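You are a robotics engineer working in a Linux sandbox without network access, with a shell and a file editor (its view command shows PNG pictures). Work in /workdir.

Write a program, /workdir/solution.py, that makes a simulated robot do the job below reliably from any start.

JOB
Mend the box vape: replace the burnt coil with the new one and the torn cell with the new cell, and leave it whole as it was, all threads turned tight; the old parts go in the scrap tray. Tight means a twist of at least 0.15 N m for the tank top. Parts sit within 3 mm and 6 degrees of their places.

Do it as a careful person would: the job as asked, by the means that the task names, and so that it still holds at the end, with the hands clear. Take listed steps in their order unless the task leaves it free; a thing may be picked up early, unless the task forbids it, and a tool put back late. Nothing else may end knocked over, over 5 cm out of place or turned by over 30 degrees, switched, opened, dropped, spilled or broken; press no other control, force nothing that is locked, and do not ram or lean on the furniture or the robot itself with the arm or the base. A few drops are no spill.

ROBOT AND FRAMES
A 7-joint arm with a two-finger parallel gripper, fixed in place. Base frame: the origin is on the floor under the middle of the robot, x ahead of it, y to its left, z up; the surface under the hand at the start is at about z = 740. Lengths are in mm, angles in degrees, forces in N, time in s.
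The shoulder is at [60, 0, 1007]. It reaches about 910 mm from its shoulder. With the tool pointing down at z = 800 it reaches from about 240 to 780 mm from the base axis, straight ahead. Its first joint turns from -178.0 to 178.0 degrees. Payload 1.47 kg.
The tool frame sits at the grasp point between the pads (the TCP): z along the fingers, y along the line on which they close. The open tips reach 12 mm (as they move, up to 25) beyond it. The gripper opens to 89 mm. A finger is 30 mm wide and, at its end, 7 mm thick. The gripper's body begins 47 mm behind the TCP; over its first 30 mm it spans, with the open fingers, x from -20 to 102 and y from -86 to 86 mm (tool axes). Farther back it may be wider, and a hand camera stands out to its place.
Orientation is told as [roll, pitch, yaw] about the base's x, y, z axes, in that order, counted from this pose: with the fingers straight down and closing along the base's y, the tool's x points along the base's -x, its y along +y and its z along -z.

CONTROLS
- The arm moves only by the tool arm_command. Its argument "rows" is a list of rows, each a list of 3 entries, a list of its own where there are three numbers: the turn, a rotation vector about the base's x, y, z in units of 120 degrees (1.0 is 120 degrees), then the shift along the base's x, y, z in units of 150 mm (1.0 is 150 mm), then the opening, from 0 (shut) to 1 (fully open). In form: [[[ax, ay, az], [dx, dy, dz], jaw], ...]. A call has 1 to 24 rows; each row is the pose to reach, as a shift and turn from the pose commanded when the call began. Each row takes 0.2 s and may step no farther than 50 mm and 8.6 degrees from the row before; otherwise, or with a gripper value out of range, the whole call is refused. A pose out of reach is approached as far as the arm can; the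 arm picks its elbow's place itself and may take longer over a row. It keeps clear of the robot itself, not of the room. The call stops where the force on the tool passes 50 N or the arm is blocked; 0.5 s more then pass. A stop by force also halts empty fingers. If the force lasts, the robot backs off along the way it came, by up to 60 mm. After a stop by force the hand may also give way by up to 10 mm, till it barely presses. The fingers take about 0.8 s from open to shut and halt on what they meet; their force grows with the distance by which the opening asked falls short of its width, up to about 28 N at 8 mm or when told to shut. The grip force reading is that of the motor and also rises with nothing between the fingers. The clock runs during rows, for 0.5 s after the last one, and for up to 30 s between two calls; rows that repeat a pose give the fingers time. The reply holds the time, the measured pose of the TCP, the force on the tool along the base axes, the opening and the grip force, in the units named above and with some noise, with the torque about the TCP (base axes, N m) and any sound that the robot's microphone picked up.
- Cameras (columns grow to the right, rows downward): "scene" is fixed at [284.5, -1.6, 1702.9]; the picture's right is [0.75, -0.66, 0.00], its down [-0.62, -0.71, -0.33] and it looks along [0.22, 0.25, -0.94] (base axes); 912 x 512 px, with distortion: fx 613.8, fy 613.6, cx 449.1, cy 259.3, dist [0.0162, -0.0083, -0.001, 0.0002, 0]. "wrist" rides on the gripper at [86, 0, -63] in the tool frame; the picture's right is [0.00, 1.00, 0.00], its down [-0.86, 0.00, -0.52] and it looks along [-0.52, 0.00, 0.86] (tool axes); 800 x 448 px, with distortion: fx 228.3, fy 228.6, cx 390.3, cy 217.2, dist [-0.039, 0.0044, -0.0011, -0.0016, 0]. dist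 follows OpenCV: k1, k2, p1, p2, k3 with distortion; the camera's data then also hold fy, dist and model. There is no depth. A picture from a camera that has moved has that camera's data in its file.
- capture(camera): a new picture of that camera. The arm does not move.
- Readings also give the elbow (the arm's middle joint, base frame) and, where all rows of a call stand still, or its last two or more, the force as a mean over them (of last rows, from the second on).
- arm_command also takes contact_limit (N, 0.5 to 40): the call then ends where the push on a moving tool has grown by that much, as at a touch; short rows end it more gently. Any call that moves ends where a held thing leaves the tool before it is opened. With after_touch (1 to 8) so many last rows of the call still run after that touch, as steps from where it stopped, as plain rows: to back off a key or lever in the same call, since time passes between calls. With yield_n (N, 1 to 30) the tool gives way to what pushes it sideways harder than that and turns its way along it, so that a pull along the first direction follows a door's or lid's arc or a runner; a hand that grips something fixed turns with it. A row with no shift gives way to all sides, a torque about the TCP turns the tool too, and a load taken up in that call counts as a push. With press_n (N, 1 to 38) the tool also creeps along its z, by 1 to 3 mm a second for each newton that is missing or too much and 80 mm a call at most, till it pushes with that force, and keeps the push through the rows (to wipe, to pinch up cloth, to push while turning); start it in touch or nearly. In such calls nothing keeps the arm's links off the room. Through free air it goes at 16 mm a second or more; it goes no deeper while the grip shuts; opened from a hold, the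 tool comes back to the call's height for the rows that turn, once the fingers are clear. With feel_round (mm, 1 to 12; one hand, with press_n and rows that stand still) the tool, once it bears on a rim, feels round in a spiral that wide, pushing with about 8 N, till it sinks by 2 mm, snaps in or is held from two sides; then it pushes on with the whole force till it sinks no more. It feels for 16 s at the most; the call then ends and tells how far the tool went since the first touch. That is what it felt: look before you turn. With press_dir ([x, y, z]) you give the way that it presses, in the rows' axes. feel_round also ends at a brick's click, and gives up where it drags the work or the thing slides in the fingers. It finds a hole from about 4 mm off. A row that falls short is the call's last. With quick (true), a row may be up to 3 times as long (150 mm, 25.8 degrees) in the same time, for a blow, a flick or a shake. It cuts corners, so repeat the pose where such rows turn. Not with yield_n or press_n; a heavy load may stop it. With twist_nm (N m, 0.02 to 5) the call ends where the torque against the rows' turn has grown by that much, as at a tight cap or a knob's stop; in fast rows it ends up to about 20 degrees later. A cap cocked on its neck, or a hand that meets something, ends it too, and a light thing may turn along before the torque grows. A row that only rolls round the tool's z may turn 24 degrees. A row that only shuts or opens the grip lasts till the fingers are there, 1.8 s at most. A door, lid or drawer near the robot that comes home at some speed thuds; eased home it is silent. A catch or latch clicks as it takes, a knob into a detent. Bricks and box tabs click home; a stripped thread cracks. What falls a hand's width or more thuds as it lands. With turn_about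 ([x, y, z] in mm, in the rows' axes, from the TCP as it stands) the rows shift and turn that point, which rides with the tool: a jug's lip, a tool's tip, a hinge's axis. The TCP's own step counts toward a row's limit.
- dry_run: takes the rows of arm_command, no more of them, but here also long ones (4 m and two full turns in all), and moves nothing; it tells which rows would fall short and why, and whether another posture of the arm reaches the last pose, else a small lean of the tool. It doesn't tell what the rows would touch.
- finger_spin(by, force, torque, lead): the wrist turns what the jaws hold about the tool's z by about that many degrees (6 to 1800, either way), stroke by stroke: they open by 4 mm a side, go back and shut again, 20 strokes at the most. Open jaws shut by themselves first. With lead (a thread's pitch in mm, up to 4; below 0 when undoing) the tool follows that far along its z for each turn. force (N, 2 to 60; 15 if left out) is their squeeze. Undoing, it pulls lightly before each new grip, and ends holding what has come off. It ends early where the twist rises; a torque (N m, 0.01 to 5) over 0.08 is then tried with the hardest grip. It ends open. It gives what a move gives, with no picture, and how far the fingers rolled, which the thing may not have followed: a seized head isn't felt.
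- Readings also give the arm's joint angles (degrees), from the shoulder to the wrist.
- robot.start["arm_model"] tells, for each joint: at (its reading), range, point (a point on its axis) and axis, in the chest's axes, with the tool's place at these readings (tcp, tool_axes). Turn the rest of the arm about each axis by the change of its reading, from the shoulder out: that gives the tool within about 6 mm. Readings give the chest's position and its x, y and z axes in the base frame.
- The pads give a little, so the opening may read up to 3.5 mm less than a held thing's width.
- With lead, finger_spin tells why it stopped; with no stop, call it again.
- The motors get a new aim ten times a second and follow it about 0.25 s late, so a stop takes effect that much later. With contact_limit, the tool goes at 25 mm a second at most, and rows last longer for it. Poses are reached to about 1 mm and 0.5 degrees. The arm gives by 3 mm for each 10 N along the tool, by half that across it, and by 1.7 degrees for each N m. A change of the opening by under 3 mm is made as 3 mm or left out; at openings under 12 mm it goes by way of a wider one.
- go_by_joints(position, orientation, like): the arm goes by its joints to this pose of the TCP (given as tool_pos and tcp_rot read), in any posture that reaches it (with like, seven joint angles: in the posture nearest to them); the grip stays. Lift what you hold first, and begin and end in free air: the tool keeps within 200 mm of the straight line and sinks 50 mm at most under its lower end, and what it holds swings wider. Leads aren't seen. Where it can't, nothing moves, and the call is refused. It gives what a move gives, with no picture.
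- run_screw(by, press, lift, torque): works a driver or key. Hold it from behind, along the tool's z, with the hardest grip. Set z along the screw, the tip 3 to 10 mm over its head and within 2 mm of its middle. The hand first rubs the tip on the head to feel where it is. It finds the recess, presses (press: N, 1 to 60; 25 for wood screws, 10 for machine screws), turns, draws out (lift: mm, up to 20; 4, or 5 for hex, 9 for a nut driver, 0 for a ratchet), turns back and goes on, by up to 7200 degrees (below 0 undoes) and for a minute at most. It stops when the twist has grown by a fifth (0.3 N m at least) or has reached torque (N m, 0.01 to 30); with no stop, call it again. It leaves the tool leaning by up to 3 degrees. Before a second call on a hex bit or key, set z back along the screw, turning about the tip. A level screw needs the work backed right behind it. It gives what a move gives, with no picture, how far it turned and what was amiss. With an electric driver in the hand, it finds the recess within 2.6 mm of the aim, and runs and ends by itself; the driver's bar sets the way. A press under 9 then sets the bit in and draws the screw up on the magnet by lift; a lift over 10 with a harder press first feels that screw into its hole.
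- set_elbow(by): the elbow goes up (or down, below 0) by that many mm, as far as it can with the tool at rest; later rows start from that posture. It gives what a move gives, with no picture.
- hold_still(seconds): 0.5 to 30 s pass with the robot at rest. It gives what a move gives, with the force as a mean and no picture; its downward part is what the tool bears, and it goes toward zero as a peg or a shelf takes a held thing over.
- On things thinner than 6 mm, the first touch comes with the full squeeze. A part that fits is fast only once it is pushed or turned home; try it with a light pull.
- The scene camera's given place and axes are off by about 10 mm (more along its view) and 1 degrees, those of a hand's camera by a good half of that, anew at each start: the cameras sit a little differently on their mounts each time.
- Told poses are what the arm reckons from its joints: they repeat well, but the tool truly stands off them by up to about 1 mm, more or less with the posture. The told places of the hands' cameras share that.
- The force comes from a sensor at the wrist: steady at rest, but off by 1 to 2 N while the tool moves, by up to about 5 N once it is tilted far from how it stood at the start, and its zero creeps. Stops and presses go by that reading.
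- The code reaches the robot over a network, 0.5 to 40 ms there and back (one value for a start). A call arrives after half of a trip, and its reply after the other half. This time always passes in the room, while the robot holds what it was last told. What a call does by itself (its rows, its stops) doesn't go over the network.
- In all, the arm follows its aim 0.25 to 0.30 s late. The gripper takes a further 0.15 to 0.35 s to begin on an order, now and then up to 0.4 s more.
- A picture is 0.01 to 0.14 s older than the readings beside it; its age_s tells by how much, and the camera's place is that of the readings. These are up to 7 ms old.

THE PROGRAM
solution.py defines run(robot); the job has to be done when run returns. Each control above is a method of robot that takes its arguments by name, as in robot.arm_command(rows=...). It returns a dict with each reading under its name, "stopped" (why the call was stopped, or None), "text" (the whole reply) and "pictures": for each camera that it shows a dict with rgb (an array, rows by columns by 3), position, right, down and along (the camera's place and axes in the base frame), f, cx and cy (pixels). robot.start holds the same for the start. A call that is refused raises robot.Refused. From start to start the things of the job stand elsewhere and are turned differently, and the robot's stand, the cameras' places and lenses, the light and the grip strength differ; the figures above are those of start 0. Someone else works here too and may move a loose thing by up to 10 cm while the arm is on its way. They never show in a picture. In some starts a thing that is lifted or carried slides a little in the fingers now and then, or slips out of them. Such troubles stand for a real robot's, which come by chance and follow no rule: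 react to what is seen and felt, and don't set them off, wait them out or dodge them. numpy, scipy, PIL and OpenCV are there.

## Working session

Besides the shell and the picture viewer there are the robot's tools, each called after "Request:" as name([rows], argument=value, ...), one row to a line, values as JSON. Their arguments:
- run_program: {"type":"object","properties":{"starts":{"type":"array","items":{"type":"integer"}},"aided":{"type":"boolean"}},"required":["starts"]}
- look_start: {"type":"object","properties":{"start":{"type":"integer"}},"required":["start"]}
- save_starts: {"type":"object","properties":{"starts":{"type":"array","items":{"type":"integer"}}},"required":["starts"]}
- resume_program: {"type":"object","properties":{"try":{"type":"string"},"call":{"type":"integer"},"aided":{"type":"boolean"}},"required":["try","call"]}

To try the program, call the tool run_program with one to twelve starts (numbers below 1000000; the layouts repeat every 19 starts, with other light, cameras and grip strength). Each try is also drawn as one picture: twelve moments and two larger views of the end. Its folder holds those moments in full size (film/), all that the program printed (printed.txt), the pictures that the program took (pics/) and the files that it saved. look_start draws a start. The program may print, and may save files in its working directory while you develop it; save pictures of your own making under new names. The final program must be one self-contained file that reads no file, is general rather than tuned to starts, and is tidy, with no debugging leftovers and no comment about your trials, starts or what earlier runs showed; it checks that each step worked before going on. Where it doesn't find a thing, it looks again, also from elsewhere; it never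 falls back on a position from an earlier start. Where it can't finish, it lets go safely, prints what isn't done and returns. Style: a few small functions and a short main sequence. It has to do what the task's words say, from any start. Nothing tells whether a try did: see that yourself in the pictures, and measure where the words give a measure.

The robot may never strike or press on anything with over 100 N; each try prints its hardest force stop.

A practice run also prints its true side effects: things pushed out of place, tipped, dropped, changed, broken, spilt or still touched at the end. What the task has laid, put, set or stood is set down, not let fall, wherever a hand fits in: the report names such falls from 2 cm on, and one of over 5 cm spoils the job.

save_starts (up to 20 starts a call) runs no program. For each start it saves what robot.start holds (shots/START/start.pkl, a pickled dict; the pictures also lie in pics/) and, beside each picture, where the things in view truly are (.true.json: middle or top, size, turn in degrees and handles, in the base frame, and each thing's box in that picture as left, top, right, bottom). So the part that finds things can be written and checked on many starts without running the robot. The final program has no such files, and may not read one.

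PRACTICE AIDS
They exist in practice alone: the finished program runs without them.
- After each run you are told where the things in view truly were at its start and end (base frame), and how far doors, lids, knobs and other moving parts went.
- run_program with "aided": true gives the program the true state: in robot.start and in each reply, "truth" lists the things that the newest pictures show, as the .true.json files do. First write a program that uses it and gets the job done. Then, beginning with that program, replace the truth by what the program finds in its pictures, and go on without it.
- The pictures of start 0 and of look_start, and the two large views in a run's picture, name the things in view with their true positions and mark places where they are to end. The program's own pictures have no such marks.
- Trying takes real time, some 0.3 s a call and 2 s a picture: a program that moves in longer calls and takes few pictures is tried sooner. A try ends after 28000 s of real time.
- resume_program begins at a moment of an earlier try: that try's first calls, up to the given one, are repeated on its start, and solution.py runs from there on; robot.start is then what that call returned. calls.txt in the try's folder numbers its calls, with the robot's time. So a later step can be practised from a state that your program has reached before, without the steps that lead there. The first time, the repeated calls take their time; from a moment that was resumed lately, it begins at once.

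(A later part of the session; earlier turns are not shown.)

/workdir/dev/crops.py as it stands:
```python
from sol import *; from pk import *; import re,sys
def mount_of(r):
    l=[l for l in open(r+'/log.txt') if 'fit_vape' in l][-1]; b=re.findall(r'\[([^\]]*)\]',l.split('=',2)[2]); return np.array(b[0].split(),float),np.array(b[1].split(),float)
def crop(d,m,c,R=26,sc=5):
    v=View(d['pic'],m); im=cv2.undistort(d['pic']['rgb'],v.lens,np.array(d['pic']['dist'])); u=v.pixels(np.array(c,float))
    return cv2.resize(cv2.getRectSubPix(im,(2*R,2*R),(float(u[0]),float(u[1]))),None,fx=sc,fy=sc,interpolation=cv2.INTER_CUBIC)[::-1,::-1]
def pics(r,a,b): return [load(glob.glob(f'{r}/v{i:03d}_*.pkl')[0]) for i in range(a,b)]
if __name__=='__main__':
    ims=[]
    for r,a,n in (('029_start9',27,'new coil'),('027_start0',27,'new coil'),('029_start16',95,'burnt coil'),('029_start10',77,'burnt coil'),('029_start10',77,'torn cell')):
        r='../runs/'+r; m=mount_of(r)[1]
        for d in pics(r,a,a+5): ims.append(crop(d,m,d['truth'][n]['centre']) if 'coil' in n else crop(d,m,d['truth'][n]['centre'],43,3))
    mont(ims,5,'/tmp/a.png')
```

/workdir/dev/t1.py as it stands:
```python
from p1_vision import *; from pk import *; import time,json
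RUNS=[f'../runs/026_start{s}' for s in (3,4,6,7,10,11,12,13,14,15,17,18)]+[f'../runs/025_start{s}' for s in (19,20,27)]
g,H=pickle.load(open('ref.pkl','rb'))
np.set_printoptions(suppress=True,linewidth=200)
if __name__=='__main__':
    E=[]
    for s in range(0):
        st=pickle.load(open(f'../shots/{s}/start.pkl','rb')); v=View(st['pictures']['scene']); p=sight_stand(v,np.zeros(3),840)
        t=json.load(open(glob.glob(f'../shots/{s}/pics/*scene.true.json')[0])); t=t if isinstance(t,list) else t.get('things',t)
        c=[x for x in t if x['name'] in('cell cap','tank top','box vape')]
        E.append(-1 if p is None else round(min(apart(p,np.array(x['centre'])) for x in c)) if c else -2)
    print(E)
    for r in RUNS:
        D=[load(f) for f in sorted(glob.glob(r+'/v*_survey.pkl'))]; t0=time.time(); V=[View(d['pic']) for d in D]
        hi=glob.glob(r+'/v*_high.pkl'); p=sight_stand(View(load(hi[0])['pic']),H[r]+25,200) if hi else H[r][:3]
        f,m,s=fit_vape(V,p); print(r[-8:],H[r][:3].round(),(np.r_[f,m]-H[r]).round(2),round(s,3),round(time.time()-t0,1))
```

```bash
cd /workdir/dev; cat p1_vision.py
```

```text
"""Mend the box vape: a new coil and a new cell go in, the old ones go to the scrap tray.

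Lengths are in mm, angles in degrees, forces in N and torques in N m, in the base frame.
"""
from collections import namedtuple
from contextlib import suppress
from itertools import product, repeat

import cv2
import numpy as np
from scipy import interpolate, ndimage, optimize
from scipy.spatial.transform import Rotation

TABLE = 740.0
UP = np.array([0.0, 0.0, 1.0])


class Trouble(Exception):
    """A step did not work."""


# ---------------------------------------------------------------------------- geometry

def heading(angle):
    angle = np.radians(angle)
    return np.stack([np.cos(angle), np.sin(angle), 0 * angle], -1)


def bearing(vector):
    return np.degrees(np.arctan2(vector[..., 1], vector[..., 0]))


def unit(vector):
    return vector / (np.linalg.norm(vector, axis=-1, keepdims=True) + 1e-9)


def at(place, z):
    return np.array([place[0], place[1], z], float)


def apart(a, b):
    """Distance seen from above."""
    return np.hypot(a[..., 0] - b[..., 0], a[..., 1] - b[..., 1])


def about_z(angle):
    return Rotation.from_euler("z", angle, degrees=True).as_matrix()


def mean_of(values, counted):
    return (values * counted).sum(-1) / counted.sum(-1).clip(1)


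def block(*spans, step):
    """Points that fill a box, given its span along each axis."""
    axes = [np.linspace(low, high, int(np.ceil((high - low) / step)) + 1) for low, high in spans]
    return np.stack(np.meshgrid(*axes, indexing="ij"), -1).reshape(-1, len(spans))


def climb(score, start, spread, samples=48, rounds=10):
    """The parameters near start with the best score, by a search that narrows round by round."""
    random = np.random.default_rng(0)
    best, spread = np.array(start, float), np.diag(spread)
    for _ in range(rounds):
        steps = random.normal(size=(samples // 2, len(best)))
        steps = np.vstack([steps, -steps])
        good = steps[np.argsort(-score(best + steps @ spread.T))[:samples // 6]]
        best = best + spread @ good.mean(0)
        spread = spread @ np.linalg.cholesky(0.7 * good.T @ good / len(good) + 0.15 * np.eye(len(best)))
    return best


# ---------------------------------------------------------------------------- pictures

# Lightness, red-green and yellow-blue as logarithms relative to the table, and the spread of each.
PAINTS = {
    "table": ((-0.2, 0.0, 0.0), (0.7, 0.05, 0.045)),
    "shade": ((-0.3, 0.0, -0.01), (0.6, 0.08, 0.07)),
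    "glass": ((0.0, -0.015, 0.01), (0.55, 0.035, 0.05)),
    "rim": ((0.05, -0.015, 0.01), (0.5, 0.035, 0.05)),
    "white": ((0.35, 0.04, 0.09), (0.45, 0.07, 0.06)),
    "bright": ((0.35, 0.04, 0.09), (0.5, 0.08, 0.08)),
    "chrome": ((-0.2, 0.0, 0.0), (0.8, 0.1, 0.13)),
    "dark": ((-1.85, 0.0, -0.04), (0.65, 0.12, 0.14)),
    "black": ((-1.7, 0.0, 0.0), (0.9, 0.17, 0.17)),
    "gloss": ((-1.3, 0.0, 0.0), (0.9, 0.15, 0.15)),
    "hollow": ((-2.8, 0.0, 0.0), (0.25, 0.3, 0.3)),
    "burnt": ((-1.9, 0.45, 0.7), (0.5, 0.35, 0.7)),
    "red": ((-1.1, 0.65, 0.3), (0.7, 0.35, 0.3)),
    "pale red": ((-0.6, 0.42, 0.2), (0.7, 0.2, 0.22)),
    "pink": ((-0.3, 0.72, 0.28), (0.75, 0.25, 0.45)),
    "pale pink": ((0.0, 0.38, 0.1), (0.5, 0.18, 0.25)),
    "pale green": ((-0.2, -0.35, 0.2), (0.6, 0.18, 0.2)),
    "green": ((-0.8, -0.8, 0.42), (0.6, 0.3, 0.25)),
    "blue": ((-0.7, -0.7, -0.95), (0.7, 0.35, 0.4)),
    "yellow": ((-0.2, 0.3, 1.45), (0.7, 0.2, 0.45)),
    "glare": ((0.2, 0.2, 0.95), (0.5, 0.12, 0.3)),
    "wood": ((-0.35, 0.4, 0.65), (0.6, 0.15, 0.2)),
}
GLINTS = {"chrome": 0.1, "bright": 0.1, "glass": 0.016, "rim": 0.025}  # the contrast that these show
BACKGROUND = ("shade", "yellow", "glare", "wood", "blue")


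def blur(image, sigma):
    return cv2.GaussianBlur(image, (0, 0), sigma)


def likeness(tone, paint):
    """How much like a paint, or each like its own, the tones are, from 0 to 1."""
    middle, spread = np.float32([PAINTS[name] for name in np.atleast_1d(paint)]).swapaxes(0, 1)
    return np.exp(-0.5 * (((tone - middle) / spread) ** 2).sum(-1))


def look_up(image, pixels, outside=0):
    pixels = np.float32(pixels)
    count = pixels.size // 2
    rows = np.resize(pixels, (count // 1000 + 1, 1000, 2))
    values = cv2.remap(image, rows, None, cv2.INTER_LINEAR, borderValue=(outside,) * 3)
    return values.reshape(-1, *image.shape[2:])[:count].reshape(pixels.shape[:-1] + image.shape[2:])


class View:
    """A picture, with its edges, its tones and where it shows bare table."""

    def __init__(self, picture, mount=np.zeros(6)):
        self.lens = np.array([[picture["f"], 0, picture["cx"]], [0, picture["fy"], picture["cy"]], [0, 0, 1]])
        self.told_place = np.array(picture["position"], float)
        self.told_axes = np.array([picture["right"], picture["down"], picture["along"]], float)
        self.remount(mount)
        rgb = np.float32(cv2.undistort(picture["rgb"], self.lens, np.array(picture["dist"])))

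        down, right = np.gradient(blur(rgb, 0.7), axis=(0, 1))
        across, along, both = (right ** 2).sum(2), (down ** 2).sum(2), (right * down).sum(2)
        strongest = cv2.dilate(across + along, np.ones((3, 3))) + 4 * np.median(across + along) + 1
        self.edges = np.dstack([along - across, -2 * both]) / np.float32(strongest)[..., None]
        self.soft_edges = 2 * blur(self.edges, 2)

        tone = np.log(rgb + 8) @ np.float32([[1 / 3, 1, 0.5], [1 / 3, -1, 0.5], [1 / 3, 0, -1]])
        light, smooth = tone[..., 0], blur(tone, 1.5)
        self.contrast = blur(np.abs(blur(light, 0.8) - blur(light, 2.5)), 1.5)
        calm = self.contrast < 0.012
        greys = smooth[calm & (light > 3.8) & (np.abs(smooth[..., 1:]).max(2) < 0.35)]
        table = np.median(greys[greys[:, 2] <= np.percentile(greys[:, 2], 55)], 0)
        self.tone = tone - table
        self.background = np.max([likeness(self.tone, paint) for paint in BACKGROUND], 0)
        self.bare = np.float32(calm & (likeness(smooth - table, "table") > 0.4))

    def remount(self, mount):
        """Correct the camera's told pose by a shift and a turn in its own axes."""
        self.place = self.told_place + mount[:3] @ self.told_axes
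        self.axes = Rotation.from_rotvec(mount[3:], degrees=True).as_matrix().T @ self.told_axes

    def pixels(self, points):
        rays = np.float32(points - self.place) @ np.float32(self.lens @ self.axes).T
        return rays[..., :2] / np.maximum(rays[..., 2:], 1)

    def frames(self, points):
        return (abs(2 * self.pixels(points) / self.bare.shape[::-1] - 1) < 0.97).all(-1)

    def shows(self, points, paint):
        pixels = self.pixels(points)
        glints = look_up(self.contrast, pixels) / [GLINTS.get(name, 1e-6) for name in np.atleast_1d(paint)]
        return likeness(look_up(self.tone, pixels, outside=9), paint) * np.minimum(glints, 1) ** 2

    def shows_table(self, points):
        return look_up(self.bare, self.pixels(points)) > 0.5

    def follows(self, points, tangents, soft=False):
        """How well the picture's edges run along the tangents, from -1 to 1."""
        pixels = self.pixels(points)
        u, v = np.moveaxis(self.pixels(points + tangents) - pixels, -1, 0)
        edges = look_up(self.soft_edges if soft else self.edges, pixels)
        return (edges[..., 0] * (u * u - v * v) + edges[..., 1] * 2 * u * v) / (u * u + v * v + 1e-6)


# ---------------------------------------------------------------------------- the parts

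def circle(radius, z, count):
    """Points on a level circle, each with its tangent."""
    angles = np.arange(count) * 360 / count
    return np.stack([radius * heading(angles) + z * UP, heading(angles + 90)], 1)


class Part:
    """A turned part. Heights count from its foot.

    profile, marks and stripes are (height, radius) of its corners, of the rings that show on it and of
    where lines run along it as it lies; paints are (height, radius, paint); slopes are those of its axis at rest.
    bite is where the fingertips hold it. In the vape it stands at station along the stand, with its
    foot at seat; it is free once lifted by depth, and on a rim it stands more than slack too high.
    From close by, it matches the views with a score over sure. If it passes too easily for standing
    upright, that pose counts only for the share upright against the others.
    """

    def __init__(self, name, profile, marks, paints, sure, bite, station, seat, depth, slack,
                 slopes=(90, -90, 0), stripes=(), upright=1.0):
        self.name, self.sure, self.upright, self.bite, self.slopes = name, sure, upright, bite, slopes
        self.station, self.seat, self.depth, self.slack = station, seat, depth, slack
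        self.heights, self.radii = np.array(profile, float).T
        self.height, self.radius = self.heights[-1], self.radii.max()
        lines = [circle(r, h - self.height / 2, 24) * [[1], [0]] + [0 * UP, UP] for h, r in stripes]
        self.edges = np.concatenate([*lines, self.wires(marks + profile, 0)])
        self.halo = self.wires(profile, 4)[::2, 0]
        self.spots = np.vstack([circle(r, h - self.height / 2, 12)[:, 0] for h, r, _ in paints])
        self.paints = np.repeat([paint for _, _, paint in paints], 12)
        self.striped = np.arange(len(self.edges)) < 24 * len(stripes)
        marked = np.arange(len(self.edges)) < len(self.edges) - len(self.wires(profile, 0))
        self.edges_seen = np.where(marked, *(self.in_sight(self.edges[:, 0], -0.4, start) for start in (2, -70)))
        self.halo_seen = self.in_sight(self.halo, 3, -70)
        self.spots_seen = self.in_sight(self.spots, 0.5, 1.5)

    def wires(self, rings, gap):
        """Points with tangents on the rings and the two flanks, a gap off the part. It is seen from +x."""
        middle, stretch = self.height / 2, 1 + 2 * gap / self.height
        edges = [circle(r + gap, (h - middle) * stretch, int(6 + 1.5 * r)) for h, r in rings]
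        for h in np.arange(1, self.height, 2.5):
            radius = np.interp(h, self.heights, self.radii) + gap
            edges += [[[(0, side * radius, h - middle), UP]] for side in (-1, 1)]
        return np.concatenate(edges)

    def in_sight(self, points, gap, start):
        """From each elevation in steps of 10: whose line of sight, from start on, stays a gap off the part."""
        sights = heading(np.arange(-90, 91, 10))[:, [0, 2, 1]]
        x, y, z = np.moveaxis(points[:, None] + sights[:, None, None] * np.arange(start, 70)[:, None], -1, 0)
        radii = np.interp(z + self.height / 2, self.heights, self.radii)
        return ~((np.hypot(x, y) < radii + gap) & (abs(z) < self.height / 2 + gap)).any(-1)

    def below(self, slope):
        """How far the part reaches below its middle."""
        slope = np.radians(slope)[..., None]
        return (self.radii * abs(np.cos(slope)) - (self.heights - self.height / 2) * np.sin(slope)).max(-1)

    def outline(self, pose):
        """Points along the part's axis, 4 mm apart."""
        return pose[:3] + block((-self.height / 2, self.height / 2), step=4) * axis_of(pose)

    def evidence(self, view, poses, soft):
        """How well one view shows the part's edges, its paints, and background all round it, at each pose."""
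        sights, axes = unit(view.place - poses[:, :3]), axis_of(poses)
        sides = unit(np.cross(axes, sights))
        middles, frames = poses[:, None, :3], np.stack([np.cross(sides, axes), sides, axes], 1)
        row = np.round(np.degrees(np.arcsin((sights * axes).sum(1))) / 10).astype(int) + 9
        some = slice(None, None, 3 if soft else 1)
        edges = view.follows(middles + self.edges[some, 0] @ frames, self.edges[some, 1] @ frames, soft)
        halo = look_up(view.background, view.pixels(middles + self.halo[some] @ frames))
        spots = view.shows(middles + self.spots[some] @ frames, self.paints[some])
        rings = (len(poses), len(self.spots) // 12, -1)
        spots, seen = spots.reshape(rings), self.spots_seen[row, some].reshape(rings)
        paints = np.exp(mean_of(np.log(mean_of(spots, seen) + 0.02), seen.any(2)))
        showing = self.edges_seen[row, some] & ~(self.striped[some] & (poses[:, 4:] > 45))
        return mean_of(edges, showing).clip(0), paints, mean_of(halo, self.halo_seen[row, some])

    def match(self, views, poses, soft=False, strict=False):
        """How well the views show the part at each pose (x, y, z of its middle, heading, slope).

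        Its paints tell it from other things; to tell just how it rests, a strict match goes more by its edges.
        """
        edges, paints, halo = np.swapaxes([self.evidence(view, poses, soft) for view in views], 0, 1)
        scores = edges ** (1.5 if strict else 0.5) * paints * halo
        # Some views have the part hidden, so only the better ones count.
        counted = np.maximum(np.ceil(0.6 * sum(view.frames(poses[:, :3]) for view in views)), min(len(views), 2))
        return (np.sort(scores, 0)[::-1] * (np.arange(len(views))[:, None] < counted)).sum(0) / counted


def axis_of(pose):
    """The direction from a part's foot to its top."""
    slope = np.radians(pose[..., 4:])
    return heading(pose[..., 3]) * np.cos(slope) + UP * np.sin(slope)


def end_for_end(pose):
    return pose * [1, 1, 1, 1, -1] + [0, 0, 0, 180, 0]


def cell(name, wrap):
    return Part(name, sure=0.17, bite=51.5, station=18, seat=771, depth=49, slack=6,
                profile=[(0, 9), (65, 9)], marks=[(65, 6.8), (65, 3.7)],
                paints=[(0, 4, wrap), (5, 9, wrap), (25, 9, wrap), (42, 9, wrap),
                        (65, 8, "pale " + wrap), (65, 5.3, "white")])


def coil(name, **looks):
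    return Part(name, sure=0.19, bite=10.5, station=-18, seat=825, depth=8, slack=2.5, slopes=(90, 0),
                profile=[(0, 6.3), (22, 6.5), (24, 4)], **looks)


OLD_CELL = cell("torn cell", "pink")
NEW_CELL = cell("new cell", "green")
OLD_COIL = coil("burnt coil", marks=[(24, 4)],
                paints=[(0, 3, "burnt"), (8, 6.5, "burnt"), (18, 6.5, "burnt"), (24, 3, "burnt")])
NEW_COIL = coil("new coil", marks=[(11.5, 6.5), (18.5, 6.5), (24, 4)], stripes=[(8, 6.3)],
                paints=[(3, 6.5, "pale red"), (15, 6.5, "bright"), (24, 2, "bright")])
TOP = Part("tank top", sure=0.15, bite=28, station=-18, seat=835.5, depth=25, slack=9, slopes=(90, 0, 12),
           profile=[(0, 9.3), (16.5, 9.3), (20.5, 4), (24.5, 4), (25, 11.5), (27, 15), (37.5, 15), (39.5, 13),
                    (40, 7.7), (53.5, 6.4)],
           marks=[(16.5, 9.3), (40, 7.7)], stripes=[(5, 9.3), (12, 9.3), (31, 15), (35, 15)],
           paints=[(4, 9.3, "chrome"), (13, 9.3, "chrome"), (32, 15, "chrome"), (38.5, 14, "chrome"),
                   (44, 7.3, "dark"), (50, 6.7, "dark")])
GLASS = Part("tank glass", sure=0.26, bite=9, station=-18, seat=830, depth=19, slack=1.6, slopes=(90, 0),
             profile=[(0, 15), (30, 15)], marks=[(0, 12), (30, 12), (30, 15)], stripes=[(10, 15), (20, 15)],
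             paints=[(0, 7, "glass"), (0, 13.5, "rim"), (8, 15, "glass"), (22, 15, "glass"),
                     (30, 13.5, "rim"), (30, 7, "glass")])
CAP = Part("cell cap", sure=0.3, upright=0.6, bite=4, station=18, seat=821, depth=15, slack=5,
           profile=[(0, 13.4), (18.5, 14), (21, 12)], marks=[(0, 10)], stripes=[(14, 14)],
           paints=[(0, 6, "hollow"), (9, 13.7, "black"), (21, 6, "gloss")])


def refine(views, part, start):
    """The pose near the given one and on the same floor that fits the views best, and its score."""
    def resting(poses):
        poses[..., 2] = floor + part.below(poses[..., 4])
        return poses

    def score(poses):
        near = (apart(poses, start) < 12) & (abs(poses[:, 4] - start[4]) < 20)
        return part.match(views, resting(poses), soft, strict=not soft) * near

    pose, floor = start, start[2] - part.below(start[4])
    spread = np.array([2.5, 2.5, 0, 0 if abs(pose[4]) == 90 else 12, 0 if pose[4] in part.slopes else 10])
    for soft, scale in ((True, 1), (False, 0.8)):
        pose = resting(climb(score, pose, spread * scale))
    return pose, part.match(views, pose[None])[0]


def refine_either_way(views, part, pose):
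    """Like refine, but turns the part end for end where that fits clearly better."""
    found = refine(views, part, pose)
    if -pose[4] not in part.slopes:
        return found
    turned = refine(views, part, end_for_end(pose))
    return turned if turned[1] > 1.3 * found[1] else found


def search(views, part, places, slopes=None):
    """The best pose of the part at any of the places, at rest or at the given slopes, and its score."""
    if not len(places):
        return np.zeros(5), 0
    rests = [(angle, slope) for slope in slopes or part.slopes
             for angle in range(0, 360, 360 if abs(slope) == 90 else 30)]
    poses = np.array([np.hstack([places + UP * part.below(slope), np.tile([angle, slope], (len(places), 1))])
                      for angle, slope in rests])
    scores = np.array([part.match(views, row, soft=True) for row in poses])
    found, spacing = [], np.clip(np.sqrt(len(places)) / 2, 7, 20)
    for _ in range(14):
        pose = poses[np.unravel_index(scores.argmax(), scores.shape)]
        found.append(refine(views, part, pose))
        alike = (axis_of(poses) @ axis_of(pose) > 0.8) & (abs(poses[..., 2] - pose[2]) < 3)
        scores[alike & (apart(poses, pose) < spacing)] = -1
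    best, score = max(found, key=lambda result: result[1])
    rivals = np.array([pose for pose, _ in found if apart(pose, best) < 10])
    odds = part.match(views, rivals, strict=True) * np.where(rivals[:, 4] == 90, part.upright, 1)
    return rivals[odds.argmax()], score


# ---------------------------------------------------------------------------- the vape in its stand

STAND_BOXES = [(46.1, 27.1, TABLE, 768.8), (67.9, 12, TABLE, 743.2), (35.7, 14.9, 768.8, 818.7)]
VAPE_ROUNDS = [(18, 13.9, 820, 838.4), (18, 12.2, 838, 841.3), (-18, 15.1, 820, 869.9), (-18, 7.9, 868, 872.5),
               (-18, 6.3, 872, 886.6), (-18, 2.8, 885, 886.6)]


def vape_edges(eye):
    """The edges of the stand and the whole vape that can be seen from a point, in the stand's axes."""
    edges = [circle(r, top, int(6 + 1.7 * r)) + [[x, 0, 0], [0, 0, 0]] for x, r, _, top in VAPE_ROUNDS]
    for length, width, z in [(a, b, top) for a, b, _, top in STAND_BOXES] + [(*STAND_BOXES[0][:2], TABLE)]:
        for side in (-1, 1):
            edges += [[[(x, side * width, z), (1, 0, 0)] for x in np.arange(3 - length, length - 2, 3.5)],
                      [[(side * length, y, z), (0, 1, 0)] for y in np.arange(3 - width, width - 2, 3.5)]]
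    edges = np.concatenate(edges)
    x, y, z = (edges[:, :1] + unit(eye - edges[:, :1]) * np.arange(1.5, 150, 1.5)[:, None]).T
    solids = [((abs(x) < a - 0.3) & (abs(y) < b - 0.3), low, top) for a, b, low, top in STAND_BOXES]
    solids += [(np.hypot(x - middle, y) < r - 0.3, low, top) for middle, r, low, top in VAPE_ROUNDS]
    return edges[~np.any([inside & (z > low) & (z < top - 0.3) for inside, low, top in solids], axis=(0, 1))]


def sight_stand(view, around, reach):
    """Roughly where one view shows the blue stand on bare table, or None."""
    size = int(reach / 2) + 1
    grid = block((-reach, reach), (-reach, reach), (765, 765), step=4).reshape(size, size, 3) + at(around, 0)
    blue, bare = view.shows(grid, "blue") > 0.3, view.shows_table(grid)
    amount = np.minimum(cv2.blur(np.float32(blue), (25, 25)), 0.2)
    score = amount * cv2.blur(np.float32(bare), (45, 45)) * (abs(apart(grid, 0 * UP) - 560) < 280)
    if score.max() < 0.02:
        return None
    return grid[blue & (apart(grid, grid.reshape(-1, 3)[score.argmax()]) < 90)].mean(0)


def fit_vape(views, around):
    """The vape's x, y and heading (tank to cell), the camera's mount, and the score of that fit."""
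    grid = block((-100, 100), (-100, 100), (0, 0), step=2) + at(around, 0)
    blue = grid[sum(view.shows(grid + 755 * UP, "blue") > 0.1 for view in views) >= 2]
    if len(blue) < 50:
        return None, None, 0
    middle = blue.mean(0)
    along = np.linalg.svd(blue - middle, full_matrices=False)[2][0]
    red = sum(view.shows(grid + 810 * UP, "red") for view in views) * (apart(grid, middle) < 45)
    angle = bearing(-along * np.sign(red @ (grid - middle) @ along))
    wires = [vape_edges((view.place - middle) @ about_z(angle)) for view in views]
    start, spread = np.r_[middle[:2], angle, np.zeros(6)], np.array([4, 4, 3, 5, 5, 5, 0.5, 0.5, 0.5])

    def score(steps, soft):
        fit, total = start + steps * spread, 0
        for view, edges in zip(views, wires):
            view.remount(fit[3:])
            edges = edges @ about_z(fit[2]).T
            total += view.follows(edges[:, 0] + at(fit, 0), edges[:, 1], soft).mean()
        return total / len(views) - 5e-4 * (steps[3:] ** 2).sum()

    def slope(steps, soft):
        return np.array([score(steps + step, soft) - score(steps - step, soft) for step in 0.03 * np.eye(9)]) / 0.06

    steps = climb(lambda tries: np.array([score(each, True) for each in tries]), np.zeros(9), np.ones(9), 240, 15)
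    for soft in (True, False):
        steps = optimize.fmin_bfgs(lambda each: -score(each, soft), steps, lambda each: -slope(each, soft),
                                   maxiter=60, disp=False)
    fit = start + steps * spread
    return fit[:3], fit[3:], score(steps, False)


# ---------------------------------------------------------------------------- the map

SQUARE = 4  # edge of a square of the map
TRAY_FLOOR = 4  # over the table


def within(mask):
    """How far each square lies inside the mask."""
    return ndimage.distance_transform_edt(mask) * SQUARE


def largest(mask):
    labels, _ = ndimage.label(mask)
    return (labels == np.bincount(labels[mask], minlength=1).argmax()) & mask


class Map:
    """The table round a place, seen from above: where it is bare, the tray, and how high things stand."""

    def __init__(self, middle):
        self.grid = block((-500, 500), (-500, 500), (TABLE, TABLE), step=SQUARE).reshape(251, 251, 3) + at(middle, 0)
        self.heights, self.leaflet, self.wide = np.zeros((251, 251)), np.zeros((251, 251)), np.zeros((251, 251), bool)
        self.seen_from, self.layers = np.full((251, 251), np.inf), np.zeros((4, 251, 251), bool)

    def update(self, views, centre):
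        """Take over what views from round a centre show, unless it is far off and was seen from closer."""
        def table(height):
            return np.any([view.shows_table(self.grid + height * UP) for view in views], 0)

        def share(height, *paints):
            return np.mean([np.any([view.shows(self.grid + height * UP, paint) > 0.15 for paint in paints], 0)
                            for view in views], 0)

        distance = apart(self.grid, centre)
        fresh = distance < np.maximum(self.seen_from, 200)
        self.seen_from[fresh] = distance[fresh]
        self.layers[:, fresh] = np.array([
            table(0), (share(TRAY_FLOOR, "yellow") > 0) & (share(20, "yellow") > 0) & ~table(20),
            share(5, "wood", "blue") >= 0.5, table(40) | (share(40, "yellow", "wood") > 0)])[:, fresh]
        bare, yellow, low, short = self.layers
        self.bare, yellow = largest(bare), largest(yellow & ~bare)
        self.tray, self.tray_floor = ndimage.binary_fill_holes(yellow), within(yellow) > 8
        self.low = self.tray | low
        self.plates = cv2.blur(np.float32(self.low), (11, 11))
        # What is wide and of no known colour may be a leaning leaflet.
        inside = within(~self.bare & ~self.low)
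        self.wide = within(inside < 30) < 34
        self.leaflet = np.clip(1.9 * (inside - 10), 0, 270) * self.wide
        self.heights = np.where(within(short | self.bare) < 9, 70, 30).clip(self.leaflet)
        self.heights[self.bare | self.tray_floor] = 0
        self.filled = (self.heights > 0) & (self.leaflet < 10)

    def places(self, squares):
        """Where a part may rest on these squares: on the table, or on the tray or a plate."""
        return np.vstack([self.grid[squares & (self.plates < 0.7)],
                          self.grid[squares & (self.plates > 0.2)] + TRAY_FLOOR * UP])

    def squares(self, points):
        """The row and the column under each point."""
        index = np.clip(np.round((points[..., :2] - self.grid[0, 0, :2]) / SQUARE).astype(int), 0, 250)
        return index[..., 0], index[..., 1]

    def covered(self, points, radius):
        """The squares within a radius of any of the points."""
        return np.any([apart(self.grid, point) < radius for point in points], 0)

    def taken_by(self, part, pose):
        """The squares that a loose part fills, on the open table together with its shadow."""
        return self.covered(part.outline(pose), part.radius + np.where(self.plates < 0.2, 22, 9)) & ~self.low

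    def room(self, pieces, heights):
        """How far each set of points stays to the side of all that is as high; below 0 where it meets that."""
        levels = np.unique(np.ceil(heights / 4) * 4)
        gaps = np.dstack([within(heights <= level) - within(heights > level) for level in levels])
        under = [np.searchsorted(levels[1:], points[..., 2] - TABLE - 2) for points in pieces]
        return np.array([gaps[(*self.squares(points), level)].min(1) for points, level in zip(pieces, under)])
```

```bash
cd /workdir/dev; sed -n 305,352p p2_job.py; cat mkres.py; cat lg.sh; cat spy.py; cat inject.py
```

```text
    def raised(self, stances):
        """The stances, lifted over the things, whose flanks count as steep slopes.

        An empty hand also stays over any part that is not on the map.
        """
        ground = cv2.dilate(self.heights().clip(TRAY_FLOOR if self.arm.load else 65), np.ones((3, 3)))
        for _ in range(15):
            ground = np.maximum(ground, cv2.dilate(ground, np.ones((3, 3))) - 4 * SQUARE)
        points = np.hstack(self.arm.pieces(stances))
        lack = (TABLE + MARGIN + ground[self.map.squares(points)] - points[..., 2]).max(1)
        return stances + RISE * np.maximum(lack, 0)[:, None]

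    def travel(self, goal):
        """Go over whatever stands between and gently down to a stance; tells whether nothing was in the way."""
        for _ in range(3):
            corners = np.repeat([self.arm.stance, goal], 2, 0)
            corners[1:3, 4] = np.minimum(corners[1:3, 4], 20)  # the hand turns only while it is nearly upright
            way = self.raised(np.linspace(corners[:-1], corners[1:], 50, axis=1).reshape(-1, 6))
            way[:, 2] = ndimage.maximum_filter1d(way[:, 2], 5)
            with suppress(OutOfReach):
                for leg in (way[:1], way):
                    if abs(leg[-1] - self.arm.stance).max() > 1:
                        self.arm.go(*leg, rest=1)
                if not self.arm.contorted():
                    break
            self.arm.swing_to(500 * heading(bearing(self.arm.stance)), np.clip(goal[5] - bearing(goal), 40, 320))
        if apart(self.arm.stance, goal) > 5 or self.arm.stance[2] > goal[2] + 1.5 and self.arm.touch(goal[2]):
            self.blocked.append(goal)
            return False
        return True

    def rate(self, stances, without=None):
        """The cost of each stance, counting reach, room, the way there and what was in the way before."""
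        pieces = self.arm.pieces(stances)
        costs = 0.05 * abs(stances[:, 5] - self.arm.stance[5])
        costs += 7 * (16 - self.map.room(pieces, self.heights(without))).clip(0).sum(0)
        costs += 80 * (-self.map.room(pieces, self.vape_heights() + self.map.leaflet)).clip(0).sum(0)
        costs += OUT_OF_REACH * ~(in_reach(stances) & in_reach(stances + 50 * RISE))
        for blocked in self.blocked:
            costs += BLOCKED * (apart(stances, blocked) < 7) * (abs(stances - blocked)[:, 4:] < [10, 25]).all(1)
        return costs

    def over(self, part, height):
        """The stance with the fingertips at a height over the part's seat, and the camera away from the tank."""
        place = at(self.vape, part.seat + height + TIP) + part.station * heading(self.vape[2])
        return np.r_[place, 0, 0, np.clip(wound(self.vape[2] + 180, place), bearing(place) + 30, bearing(place) + 330)]

    def seated(self, part, lift):
# mkres.py RUN CALL PART DELIVER : program that goes on from a moment of a try
from ds import *
r='../runs/'+sys.argv[1]; call=int(sys.argv[2]); vape,m=calib(r); T={}
for row in pickle.load(open(r+'/trace.pkl','rb')):
    if row[0]<=call: T.update(row[9])
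N={'tank top':'TOP','tank glass':'GLASS','cell cap':'CAP','burnt coil':'OLD_COIL','torn cell':'OLD_CELL','new coil':'NEW_COIL','new cell':'NEW_CELL'}
fit=[N[n] for n in N if n in T and T[n][0][2]>795 and N[n]!=sys.argv[3]]
seen={N[n]:[*T[n][0][:2],740+PARTS[n].height/2,0,90] for n in N if n in T and T[n][0][2]<795 and N[n]!=sys.argv[3]}
code=f'''
def run(robot):
    job=Job(robot); job.vape=np.array({vape.tolist()}); job.mount=np.array({m.tolist()}); job.map=Map(job.vape)
    job.fitted={{{",".join(f+":0" for f in fit)}}}; job.last_seen={{{",".join(f"{k}:np.array({v})" for k,v in seen.items())}}}
    job.last_seen[{sys.argv[3]}]=np.r_[job.arm.stance[:3],0,90]; job.arm.opening=job.arm.state["grip_width"]
    job.survey(job.vape); job.bring({sys.argv[3]},job.{sys.argv[4]}); print("done")
'''
open('../solution.py','w').write(open('sol.py').read()+code+open('spy.py').read())
# lg.sh RUN [from-pattern]
grep -v "touch (.*= False\|look_round\|choose\|seize ( tank top\|take (\|leave (\|sight_stand\|END" /workdir/runs/$1/log.txt | sed -n "/${2:-fit_vape}/,\$p" | sed 's/  */ /g; s/(() /(/' | cut -c1-170


# ---------------------------------------------------------------- development wrapper
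import pickle as _pickle, sys as _sys, time as _time, traceback as _tb
Rot=Rotation
_LOG=open('log.txt','w',buffering=1)
np.set_printoptions(suppress=True,precision=2,linewidth=200)
_DIA={'tank top':30,'tank glass':30,'cell cap':27.5,'burnt coil':13,'torn cell':18,'new coil':13,'new cell':18}
_WATCH=tuple(_DIA)+('spares holder','scrap tray','box vape')
class Spy:
    def __init__(s,robot):
        s._r=robot; s.start=robot.start; s.Refused=robot.Refused; s.n=0; s.calls=0; s.T={}; s.ref={}; s.last=robot.start; s.tag='x'; s.inhand=None; s.trace=[]
        s.note(robot.start,'start')
    def say(s,*a): print(f'#{s.calls} t={s.last.get("time")} v{s.n}',*a,file=_LOG)
    def note(s,r,name):
        if 'tool_pos' in r: s.last=r
        tr={t['name']:t for t in r.get('truth') or []}
        l=s.last
        if 'tool_pos' not in l: return
        p=np.array(l['tool_pos']); R=Rot.from_euler('xyz',l['tcp_rot'],degrees=True).as_matrix()@np.diag([-1.,1,-1])
        for line in (r.get('text') or '').split('\n'):
            if line.startswith('heard'): s.say(line)
        if r.get('stopped') and 'as much as was asked' not in r['stopped'] and 'amount asked' not in r['stopped']: s.say('STOP',r['stopped'][:110],l['tool_pos'],l['ft_force'])
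        s.T.update(tr)
        if 'short' in (r.get('text') or '') and name=='arm_command': s.say('SHORT',r['text'][:400].replace('\n',' | '),l['joint angles'])
        s.trace.append((s.calls,name,l.get('time'),l['tool_pos'],l['tcp_rot'],l['grip_width'],l['ft_force'],l['moment'],l['joint angles'],{n:(t.get('centre'),t.get('tilt'),t.get('yaw')) for n,t in tr.items() if n in _WATCH}))
        loc={n:R.T@(np.array(t['centre'],float)-p) for n,t in s.T.items() if n in _DIA}
        gripping=l['grip_force']>10 and l['grip_width']>3
        if s.inhand and not gripping:
            n=s.inhand[0]; s.inhand=None; s.ref[n]=s.T[n]
            if l['grip_width']<3: s.say('LOST',n,s.T[n]['centre'],'tilt',s.T[n].get('tilt'),'tcp',p)
        if gripping and not s.inhand:
            c=[n for n in loc if abs(_DIA[n]-l['grip_width'])<2 and abs(loc[n][1])<5 and np.hypot(loc[n][0],loc[n][2]-25)<40]
            if c:
                n=min(c,key=lambda n:np.hypot(loc[n][0],loc[n][2]-22)); s.inhand=[n,loc[n]]
                if np.abs(loc[n][:2]).max()>1.6: s.say('held off',n,loc[n].round(1))
        if s.inhand and s.inhand[0] in tr:
            n=s.inhand[0]
            if np.abs(loc[n]-s.inhand[1]).max()>2.1:
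                s.say('SLID',n,s.inhand[1].round(1),'->',loc[n].round(1),'tilt',s.T[n].get('tilt'),'w',l['grip_width'],'tcp',p); s.inhand[1]=loc[n]
        for n,t in tr.items():
            if n not in _WATCH: continue
            old=s.ref.setdefault(n,t)
            if s.inhand and s.inhand[0]==n: continue
            if np.abs(np.array(t['centre'])-old['centre']).max()>7:
                s.say('MOVED',n,old['centre'],'->',t['centre'],'tilt',t.get('tilt'),'yaw',old.get('yaw'),t.get('yaw'),'w',l['grip_width'],'tcp',p); s.ref[n]=t
    def __getattr__(s,name):
        f=getattr(s._r,name)
        def g(**k):
            r=f(**k); s.calls+=1
            s.note(r,name)
            if name=='capture':
                s.tag=_sys._getframe(2).f_code.co_name
                pic=dict(r['pictures'][k['camera']]); pic['png']=cv2.imencode('.png',pic.pop('rgb'))[1]
                _pickle.dump(dict(pic=pic,pos=s.last['tool_pos'],rot=s.last['tcp_rot'],w=s.last['grip_width'],truth=dict(s.T),seen=[t['name'] for t in r.get('truth') or []],call=s.calls),open(f'v{s.n:03d}_{s.tag}.pkl','wb')); s.n+=1
            return r
        return g
_run=run
_SPY=[None]
def _fmt(x):
    if isinstance(x,Part): return x.name
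    if isinstance(x,Load): return 'load'
    if isinstance(x,np.ndarray): return str(x.round(1)) if x.size<10 else f'[{len(x)}]'
    if isinstance(x,(float,np.floating)): return f'{x:.2f}'
    if isinstance(x,(tuple,list)): return '('+' '.join(_fmt(y) for y in x if not isinstance(y,View))+')'
    return '' if isinstance(x,(Job,Arm)) else getattr(x,'__name__',str(x))
def _watch(owner,name,extra=None,before=False):
    f=owner[name] if isinstance(owner,dict) else getattr(owner,name)
    def g(*a,**k):
        if before: _SPY[0].say('>>',name,_fmt(a))
        r=f(*a,**k)
        if not before and not (name=='refine' and len(a[0])>1 and not k): _SPY[0].say(name,_fmt(a),'=',_fmt(r),extra(a,r) if extra else '')
        return r
    g.__name__=name
    if isinstance(owner,dict): owner[name]=g
    else: setattr(owner,name,g)
def _err(part,pose):
    t=_SPY[0].T.get(part.name)
    return '' if t is None or pose is None else f"err {(pose[:3]-t['centre']).round(1)} tilt {t.get('tilt')}"
_G=globals()
_watch(_G,'search',lambda a,r:_err(a[1],r[0])); _watch(_G,'refine',lambda a,r:_err(a[1],r[0])); _watch(_G,'fit_vape'); _watch(_G,'sight_stand')
for _n in ('bring','screw','press','check_scrap','put','seat','pop'): _watch(Job,_n,before=True)
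for _n in ('feel','grasp_for','spot_for','look_round','pick','take','leave'): _watch(Job,_n)
_watch(Arm,'swing_to',before=True); _watch(Job,'screw',lambda a,r:''); _watch(Arm,'touch',lambda a,r:f'{a[0].stance[:3].round(1)} +{a[0].stance[2]-a[1]:.1f}')
_watch(Arm,'seize',lambda a,r:f"w {a[0].state['grip_width']} "+(_fmt(a[0].load.middle) if r else ''))
def run(robot):
    if 'tool_pos' not in robot.start: robot.start=robot.hold_still(seconds=0.5)
    spy=_SPY[0]=Spy(robot)
    try: _run(spy)
    except Exception: spy.say(_tb.format_exc()); print(_tb.format_exc()[-400:])
    finally:
        spy.say('LAST',spy.last['text'][:600].replace('\n',' | ')); spy.say('END',{n:(spy.T[n]['centre'],spy.T[n].get('tilt')) for n in _DIA if n in spy.T},'cpu',_time.process_time()); _pickle.dump(spy.trace,open('trace.pkl','wb'))

# ---- development only: drop parts on purpose
_rs=np.random.default_rng(int(_time.time()*1000)%2**31)
_dropped={}
_KEYS=[('tank top','put'),('tank glass','put'),('burnt coil','put'),('new coil','seat'),('tank glass','seat'),('tank top','seat'),('cell cap','put'),('torn cell','put'),('new cell','seat'),('cell cap','seat')]
_w=np.array(globals().get('WEIGHTS',[1,1,.4,2,1,1,1,.4,1.5,1])); _CHOSEN=[_KEYS[i] for i in _rs.choice(10,N_DROP,replace=False,p=_w/_w.sum())]
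_go=Arm.go
def _go2(self,*way,**k):
    f=_sys._getframe(1)
    if self.load and len(way)>10 and f.f_code.co_name=='travel':
        job=f.f_locals['self']; key=(self.load.part.name,_sys._getframe(2).f_code.co_name)
        if key not in _dropped and abs(self.stance[4])<3 and sum(_dropped.values())<N_DROP:
            w=np.array(way); d=apart(w,job.vape); ok=[i for i in range(52,98) if NEAR[0]<d[i]<NEAR[1]]
            _dropped[key]=int(len(ok)>0 and key in _CHOSEN)
            if _dropped[key]:
                n=int(_rs.choice(ok)); _go(self,*way[:n],**{**k,'rest':0}); v=heading(_rs.random()*360)*10/150
                _SPY[0].say('DROP',key,self.stance.round())
                self.robot.arm_command(rows=[[[0,0,0],list(v*(i+1)),(2*self.load.part.radius+10)/88.8] for i in range(3)])
                self.state=self.robot.arm_command(rows=[[[0,0,0],[0,0,0.1],0]]*2); self.load=None; self.opening=0
                raise Slip("dropped")
    return _go(self,*way,**k)
Arm.go=_go2
```

```bash
cd /workdir; ls; ls runs 2>/dev/null | tail -30; cat dev/ds.py; cat dev/c1.py
```

```text
__pycache__
dev
pics
runs
shots
solution.py
start0
tab.py
046_start83
046_start84
046_start85
046_start86
046_start87
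046_start88
046_start89
046_start90
047_start83
048_start1
048_start12
048_start15
048_start16
048_start4
048_start50
048_start60
048_start74
048_start83
048_start9
049_start1
050_start1
050_start10
050_start13
050_start3
050_start5
050_start50
050_start74
050_start83
050_start86
050_start89
from crops import *
import t1,os
PARTS={p.name:p for p in (NEW_COIL,OLD_COIL,NEW_CELL,OLD_CELL,TOP,GLASS,CAP)}
def calib(r): return (t1.H[r][:3],t1.H[r][3:]) if r in t1.H else mount_of(r)
def true_pose(d,part,vape):
    t=d['truth'].get(part.name)
    if t is None or t['centre'][2]>790 or (d['w']<2*part.radius+3 and apart(np.array(t['centre']),np.array(d['pos']))<30): return None
    fl=744.5 if t['foot_top_z'][0]>742.5 else 740
    if part is TOP and 60<t['tilt']<100:
        c=np.array(t['centre'],float); p=np.r_[0,0,0,bearing(np.array(d['truth']['drip tip']['centre'],float)-c),90-t['tilt']]; p[:3]=c+6.8*axis_of(p); p[2]=fl+part.below(p[4]); return p
    if t['tilt']<10 or (part is GLASS and t['tilt']>170): return np.r_[t['centre'][:2],fl+part.height/2,0,90]
    if abs(t['tilt']-90)<15: return np.r_[t['centre'][:2],fl+part.radius,t['yaw']-90,0]
def surveys(r):
    fs=sorted(glob.glob(r+'/v*_survey.pkl'))
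    if fs: return [fs]
    fs=sorted(glob.glob(r+'/v*_look_round.pkl')); out=[]; cur=[]
    for f in fs:
        k=int(os.path.basename(f)[1:4])
        if cur and k!=last+1: cur=[]
        cur.append(f); last=k
        if len(cur)==5: out.append(cur); cur=[]
    return out
NEW=[r for r in sorted(glob.glob('../runs/0[2-9]*')) if os.path.exists(r+'/log.txt') and glob.glob(r+'/v*_look_round.pkl')]
from crops import *
ims=[]
for spec in sys.argv[2:]:
    r,a,*c=spec.split(':'); r='../runs/'+r; a=int(a); m=mount_of(r)[1]
    for d in pics(r,a,a+5): ims.append(crop(d,m,[float(x) for x in c] if len(c)==3 else d['truth'][c[0]]['centre'],int(sys.argv[1]),max(1,150//int(sys.argv[1]))))
mont(ims,5,'/tmp/a.png')
```

```bash
cd /workdir/dev; sh lg.sh 050_start74 "#20[0-9] " | head -70; python c1.py 70 "050_start74:60:new coil"
```

```text
#208 t=385.4 v59 search (new coil [52]) = ([324.2 445.6 752. 0. 90. ] 0.34) err [-0.8 -0.4 0. ] tilt 0
#209 t=388.9 v59 grasp_for ( new coil [324.2 445.6 752. 0. 90. ]) = [324.2 445.6 775.5 0. 0. 354. ] 
#211 t=395.4 v59 MOVED new coil [325.0, 446.0, 752.0] -> [340.0, 504.0, 752.0] tilt 0 yaw 32.0 25.0 w 27.3 tcp [323.9 445.7 799. ]
#212 t=395.4 v60 refine (new coil [324.2 445.6 752. 0. 90. ]) = ([319. 442.1 752. 0. 90. ] 0.01) err [-21. -61.9 0. ] tilt 0
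#212 t=395.4 v60 pick ( new coil) = False 
#224 t=412.6 v65 search (new coil [51]) = ([335.7 502. 746.5 129.8 0. ] 0.08) err [-4.3 -2. -5.5] tilt 0
#224 t=412.6 v65 search (new coil [2315]) = ([611.5 523.1 746.5 127. 0. ] 0.08) err [271.5 19.1 -5.5] tilt 0
#234 t=430.2 v70 search (new coil [268]) = ([327.2 604.4 750.5 151.7 0. ] 0.04) err [-12.8 100.4 -1.5] tilt 0
#234 t=430.2 v70 search (new coil [1374]) = ([638.1 465.7 746.5 117.3 0. ] 0.12) err [298.1 -38.3 -5.5] tilt 0
#244 t=448.8 v75 search (new coil [113]) = ([619. 496.2 752. 0. 90. ] 0.11) err [279. -7.8 0. ] tilt 0
#244 t=448.8 v75 search (new coil [2302]) = ([593.4 562.4 746.5 113.5 0. ] 0.10) err [253.4 58.4 -5.5] tilt 0
#254 t=465.7 v80 search (new coil [104]) = ([598.4 550. 746.5 109.2 0. ] 0.08) err [258.4 46. -5.5] tilt 0
#254 t=465.7 v80 search (new coil [2063]) = ([647.2 429.8 746.5 118.2 0. ] 0.07) err [307.2 -74.2 -5.5] tilt 0
#264 t=484.1 v85 search (new coil [51]) = ([275.1 402.5 746.5 83.1 0. ] 0.00) err [ -64.9 -101.5 -5.5] tilt 0
#264 t=484.1 v85 search (new coil [1949]) = ([506.4 324.2 746.5 246.3 0. ] 0.07) err [ 166.4 -179.8 -5.5] tilt 0
#274 t=502.1 v90 search (new coil [51]) = ([424.4 247.6 746.5 111.6 0. ] 0.01) err [ 84.4 -256.4 -5.5] tilt 0
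#274 t=502.1 v90 search (new coil [2813]) = ([596.6 515. 746.5 92.3 0. ] 0.07) err [256.6 11. -5.5] tilt 0
#284 t=520.5 v95 search (new coil [227]) = ([652.4 248.1 750.5 218.6 0. ] 0.02) err [ 312.4 -255.9 -1.5] tilt 0
#284 t=520.5 v95 search (new coil [1988]) = ([661.3 400.8 752. 0. 90. ] 0.09) err [ 321.3 -103.2 0. ] tilt 0
#294 t=539.8 v100 search (new coil []) = ([0. 0. 0. 0. 0.] 0) err [-340. -504. -752.] tilt 0
#294 t=539.8 v100 search (new coil [1489]) = ([610.9 523.9 746.5 120. 0. ] 0.10) err [270.9 19.9 -5.5] tilt 0
#304 t=555.9 v105 search (new coil [32]) = ([611.4 522.7 746.5 110.7 0. ] 0.08) err [271.4 18.7 -5.5] tilt 0
#304 t=555.9 v105 search (new coil [1977]) = ([649. 439.6 746.5 123.1 0. ] 0.09) err [309. -64.4 -5.5] tilt 0
#314 t=572.4 v110 search (new coil []) = ([0. 0. 0. 0. 0.] 0) err [-340. -504. -752.] tilt 0
#314 t=572.4 v110 search (new coil [1510]) = ([650.5 426.7 746.5 106.8 0. ] 0.08) err [310.5 -77.3 -5.5] tilt 0
#315 t=575.3 v110 LAST time: 575.3 | tool_pos: [558.5, 370.3, 930.6] | tcp_rot: [-0.1, -0.1, -0.8] | ft_force: [-0.5, 0.2, -0.4] | moment: [-0.03, -0.05, -0.01] | grip_wi
```

View /tmp/a.png

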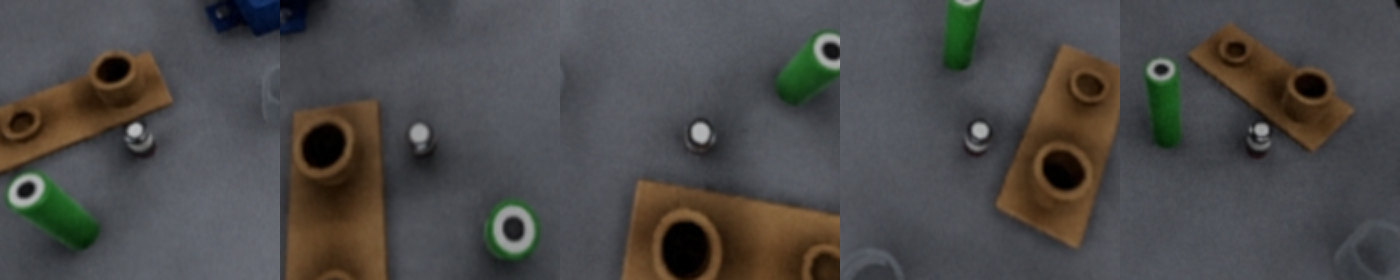

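```bash
cd /workdir/dev; sh lg.sh 050_start83 "#24[0-9] " | tail -22; echo; sh lg.sh 050_start13 "#1[01][0-9] " | tail -22; sed -n '255,266p' ../runs/050_start83/calls.txt | cut -c1-330; sed -n '120,134p' ../runs/050_start13/calls.txt | cut -c1-330; cat ../runs/050_start13/printed.txt | head
```

```text
#100 t=168.6 v32 DROP ('tank top', 'put') [522. 142. 882. -0. 0. 340.]
#107 t=185.2 v32 feel ( tank top) = None 
#118 t=201.7 v37 search (tank top [126]) = ([491.5 141.8 754.7 27.5 12. ] 0.16) err [ 7.5 13.8 0.7] tilt 78
#119 t=208.8 v37 grasp_for ( tank top [491.5 141.8 754.7 27.5 12. ]) = [479.1 143.7 770.4 0. 30. 171.5] 
#123 t=219.4 v38 refine (tank top [491.5 141.8 754.7 27.5 12. ]) = ([486.8 136.6 754.7 34.2 12. ] 0.21) err [2.8 8.6 0.7] tilt 78
#125 t=225.8 v38 pick ( tank top) = True 
#125 t=225.8 v38 >> put ( tank top)
#125 t=225.8 v38 spot_for ( load False) = [439.8 198.2 773.5 0. 15.2 244.8] 
#127 t=231.6 v38 >> swing_to ( [455.7 205.7 0. ] 220.57)
#128 t=235.2 v38 >> put ( tank top)
#128 t=235.2 v38 spot_for ( load False) = [439.8 198.2 773.5 0. 15.2 244.8] 
#129 t=240.5 v38 >> swing_to ( [456. 205.1 0. ] 220.57)
#136 t=270.8 v38 touch ( 765.00) = True [440.5 198.4 775.3] +10.3
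#138 t=275.9 v38 LAST time: 275.9 | tool_pos: [440.3, 197.7, 930.1] | tcp_rot: [-0.2, 15.2, -115.5] | ft_force: [0.3, 0.3, -0.4] | moment: [-0.01, 0.04, 0.01] | grip_widt
255 472.1 s arm_command
256 472.1 s capture
257 475.4 s arm_command
258 476.9 s arm_command
259 477.9 s arm_command
260 481.2 s arm_command
261 483.6 s arm_command
262 488.4 s arm_command
263 491.7 s arm_command
264 496.2 s arm_command
265 500.8 s arm_command
266 505.4 s arm_command
120 212.2 s arm_command
121 215.4 s arm_command
122 219.4 s arm_command
123 219.4 s capture
124 223.4 s arm_command
125 225.8 s arm_command
126 228.4 s arm_command
127 231.6 s arm_command
128 235.2 s arm_command
129 240.5 s arm_command
130 243.9 s arm_command
131 248.5 s arm_command
132 253.1 s arm_command
133 257.7 s arm_command
134 262.3 s arm_command
Stopped: it found no way there; nothing moved. Not done: unscrew the tank top; lift off the glass; scrap the burnt coil; fit the new coil; fit the glass; fit the tank top; turn it tight; pull off the cell cap; scrap the torn cell; fit the new cell; fit the cell cap; press it home; check that the old parts are in the tray
```

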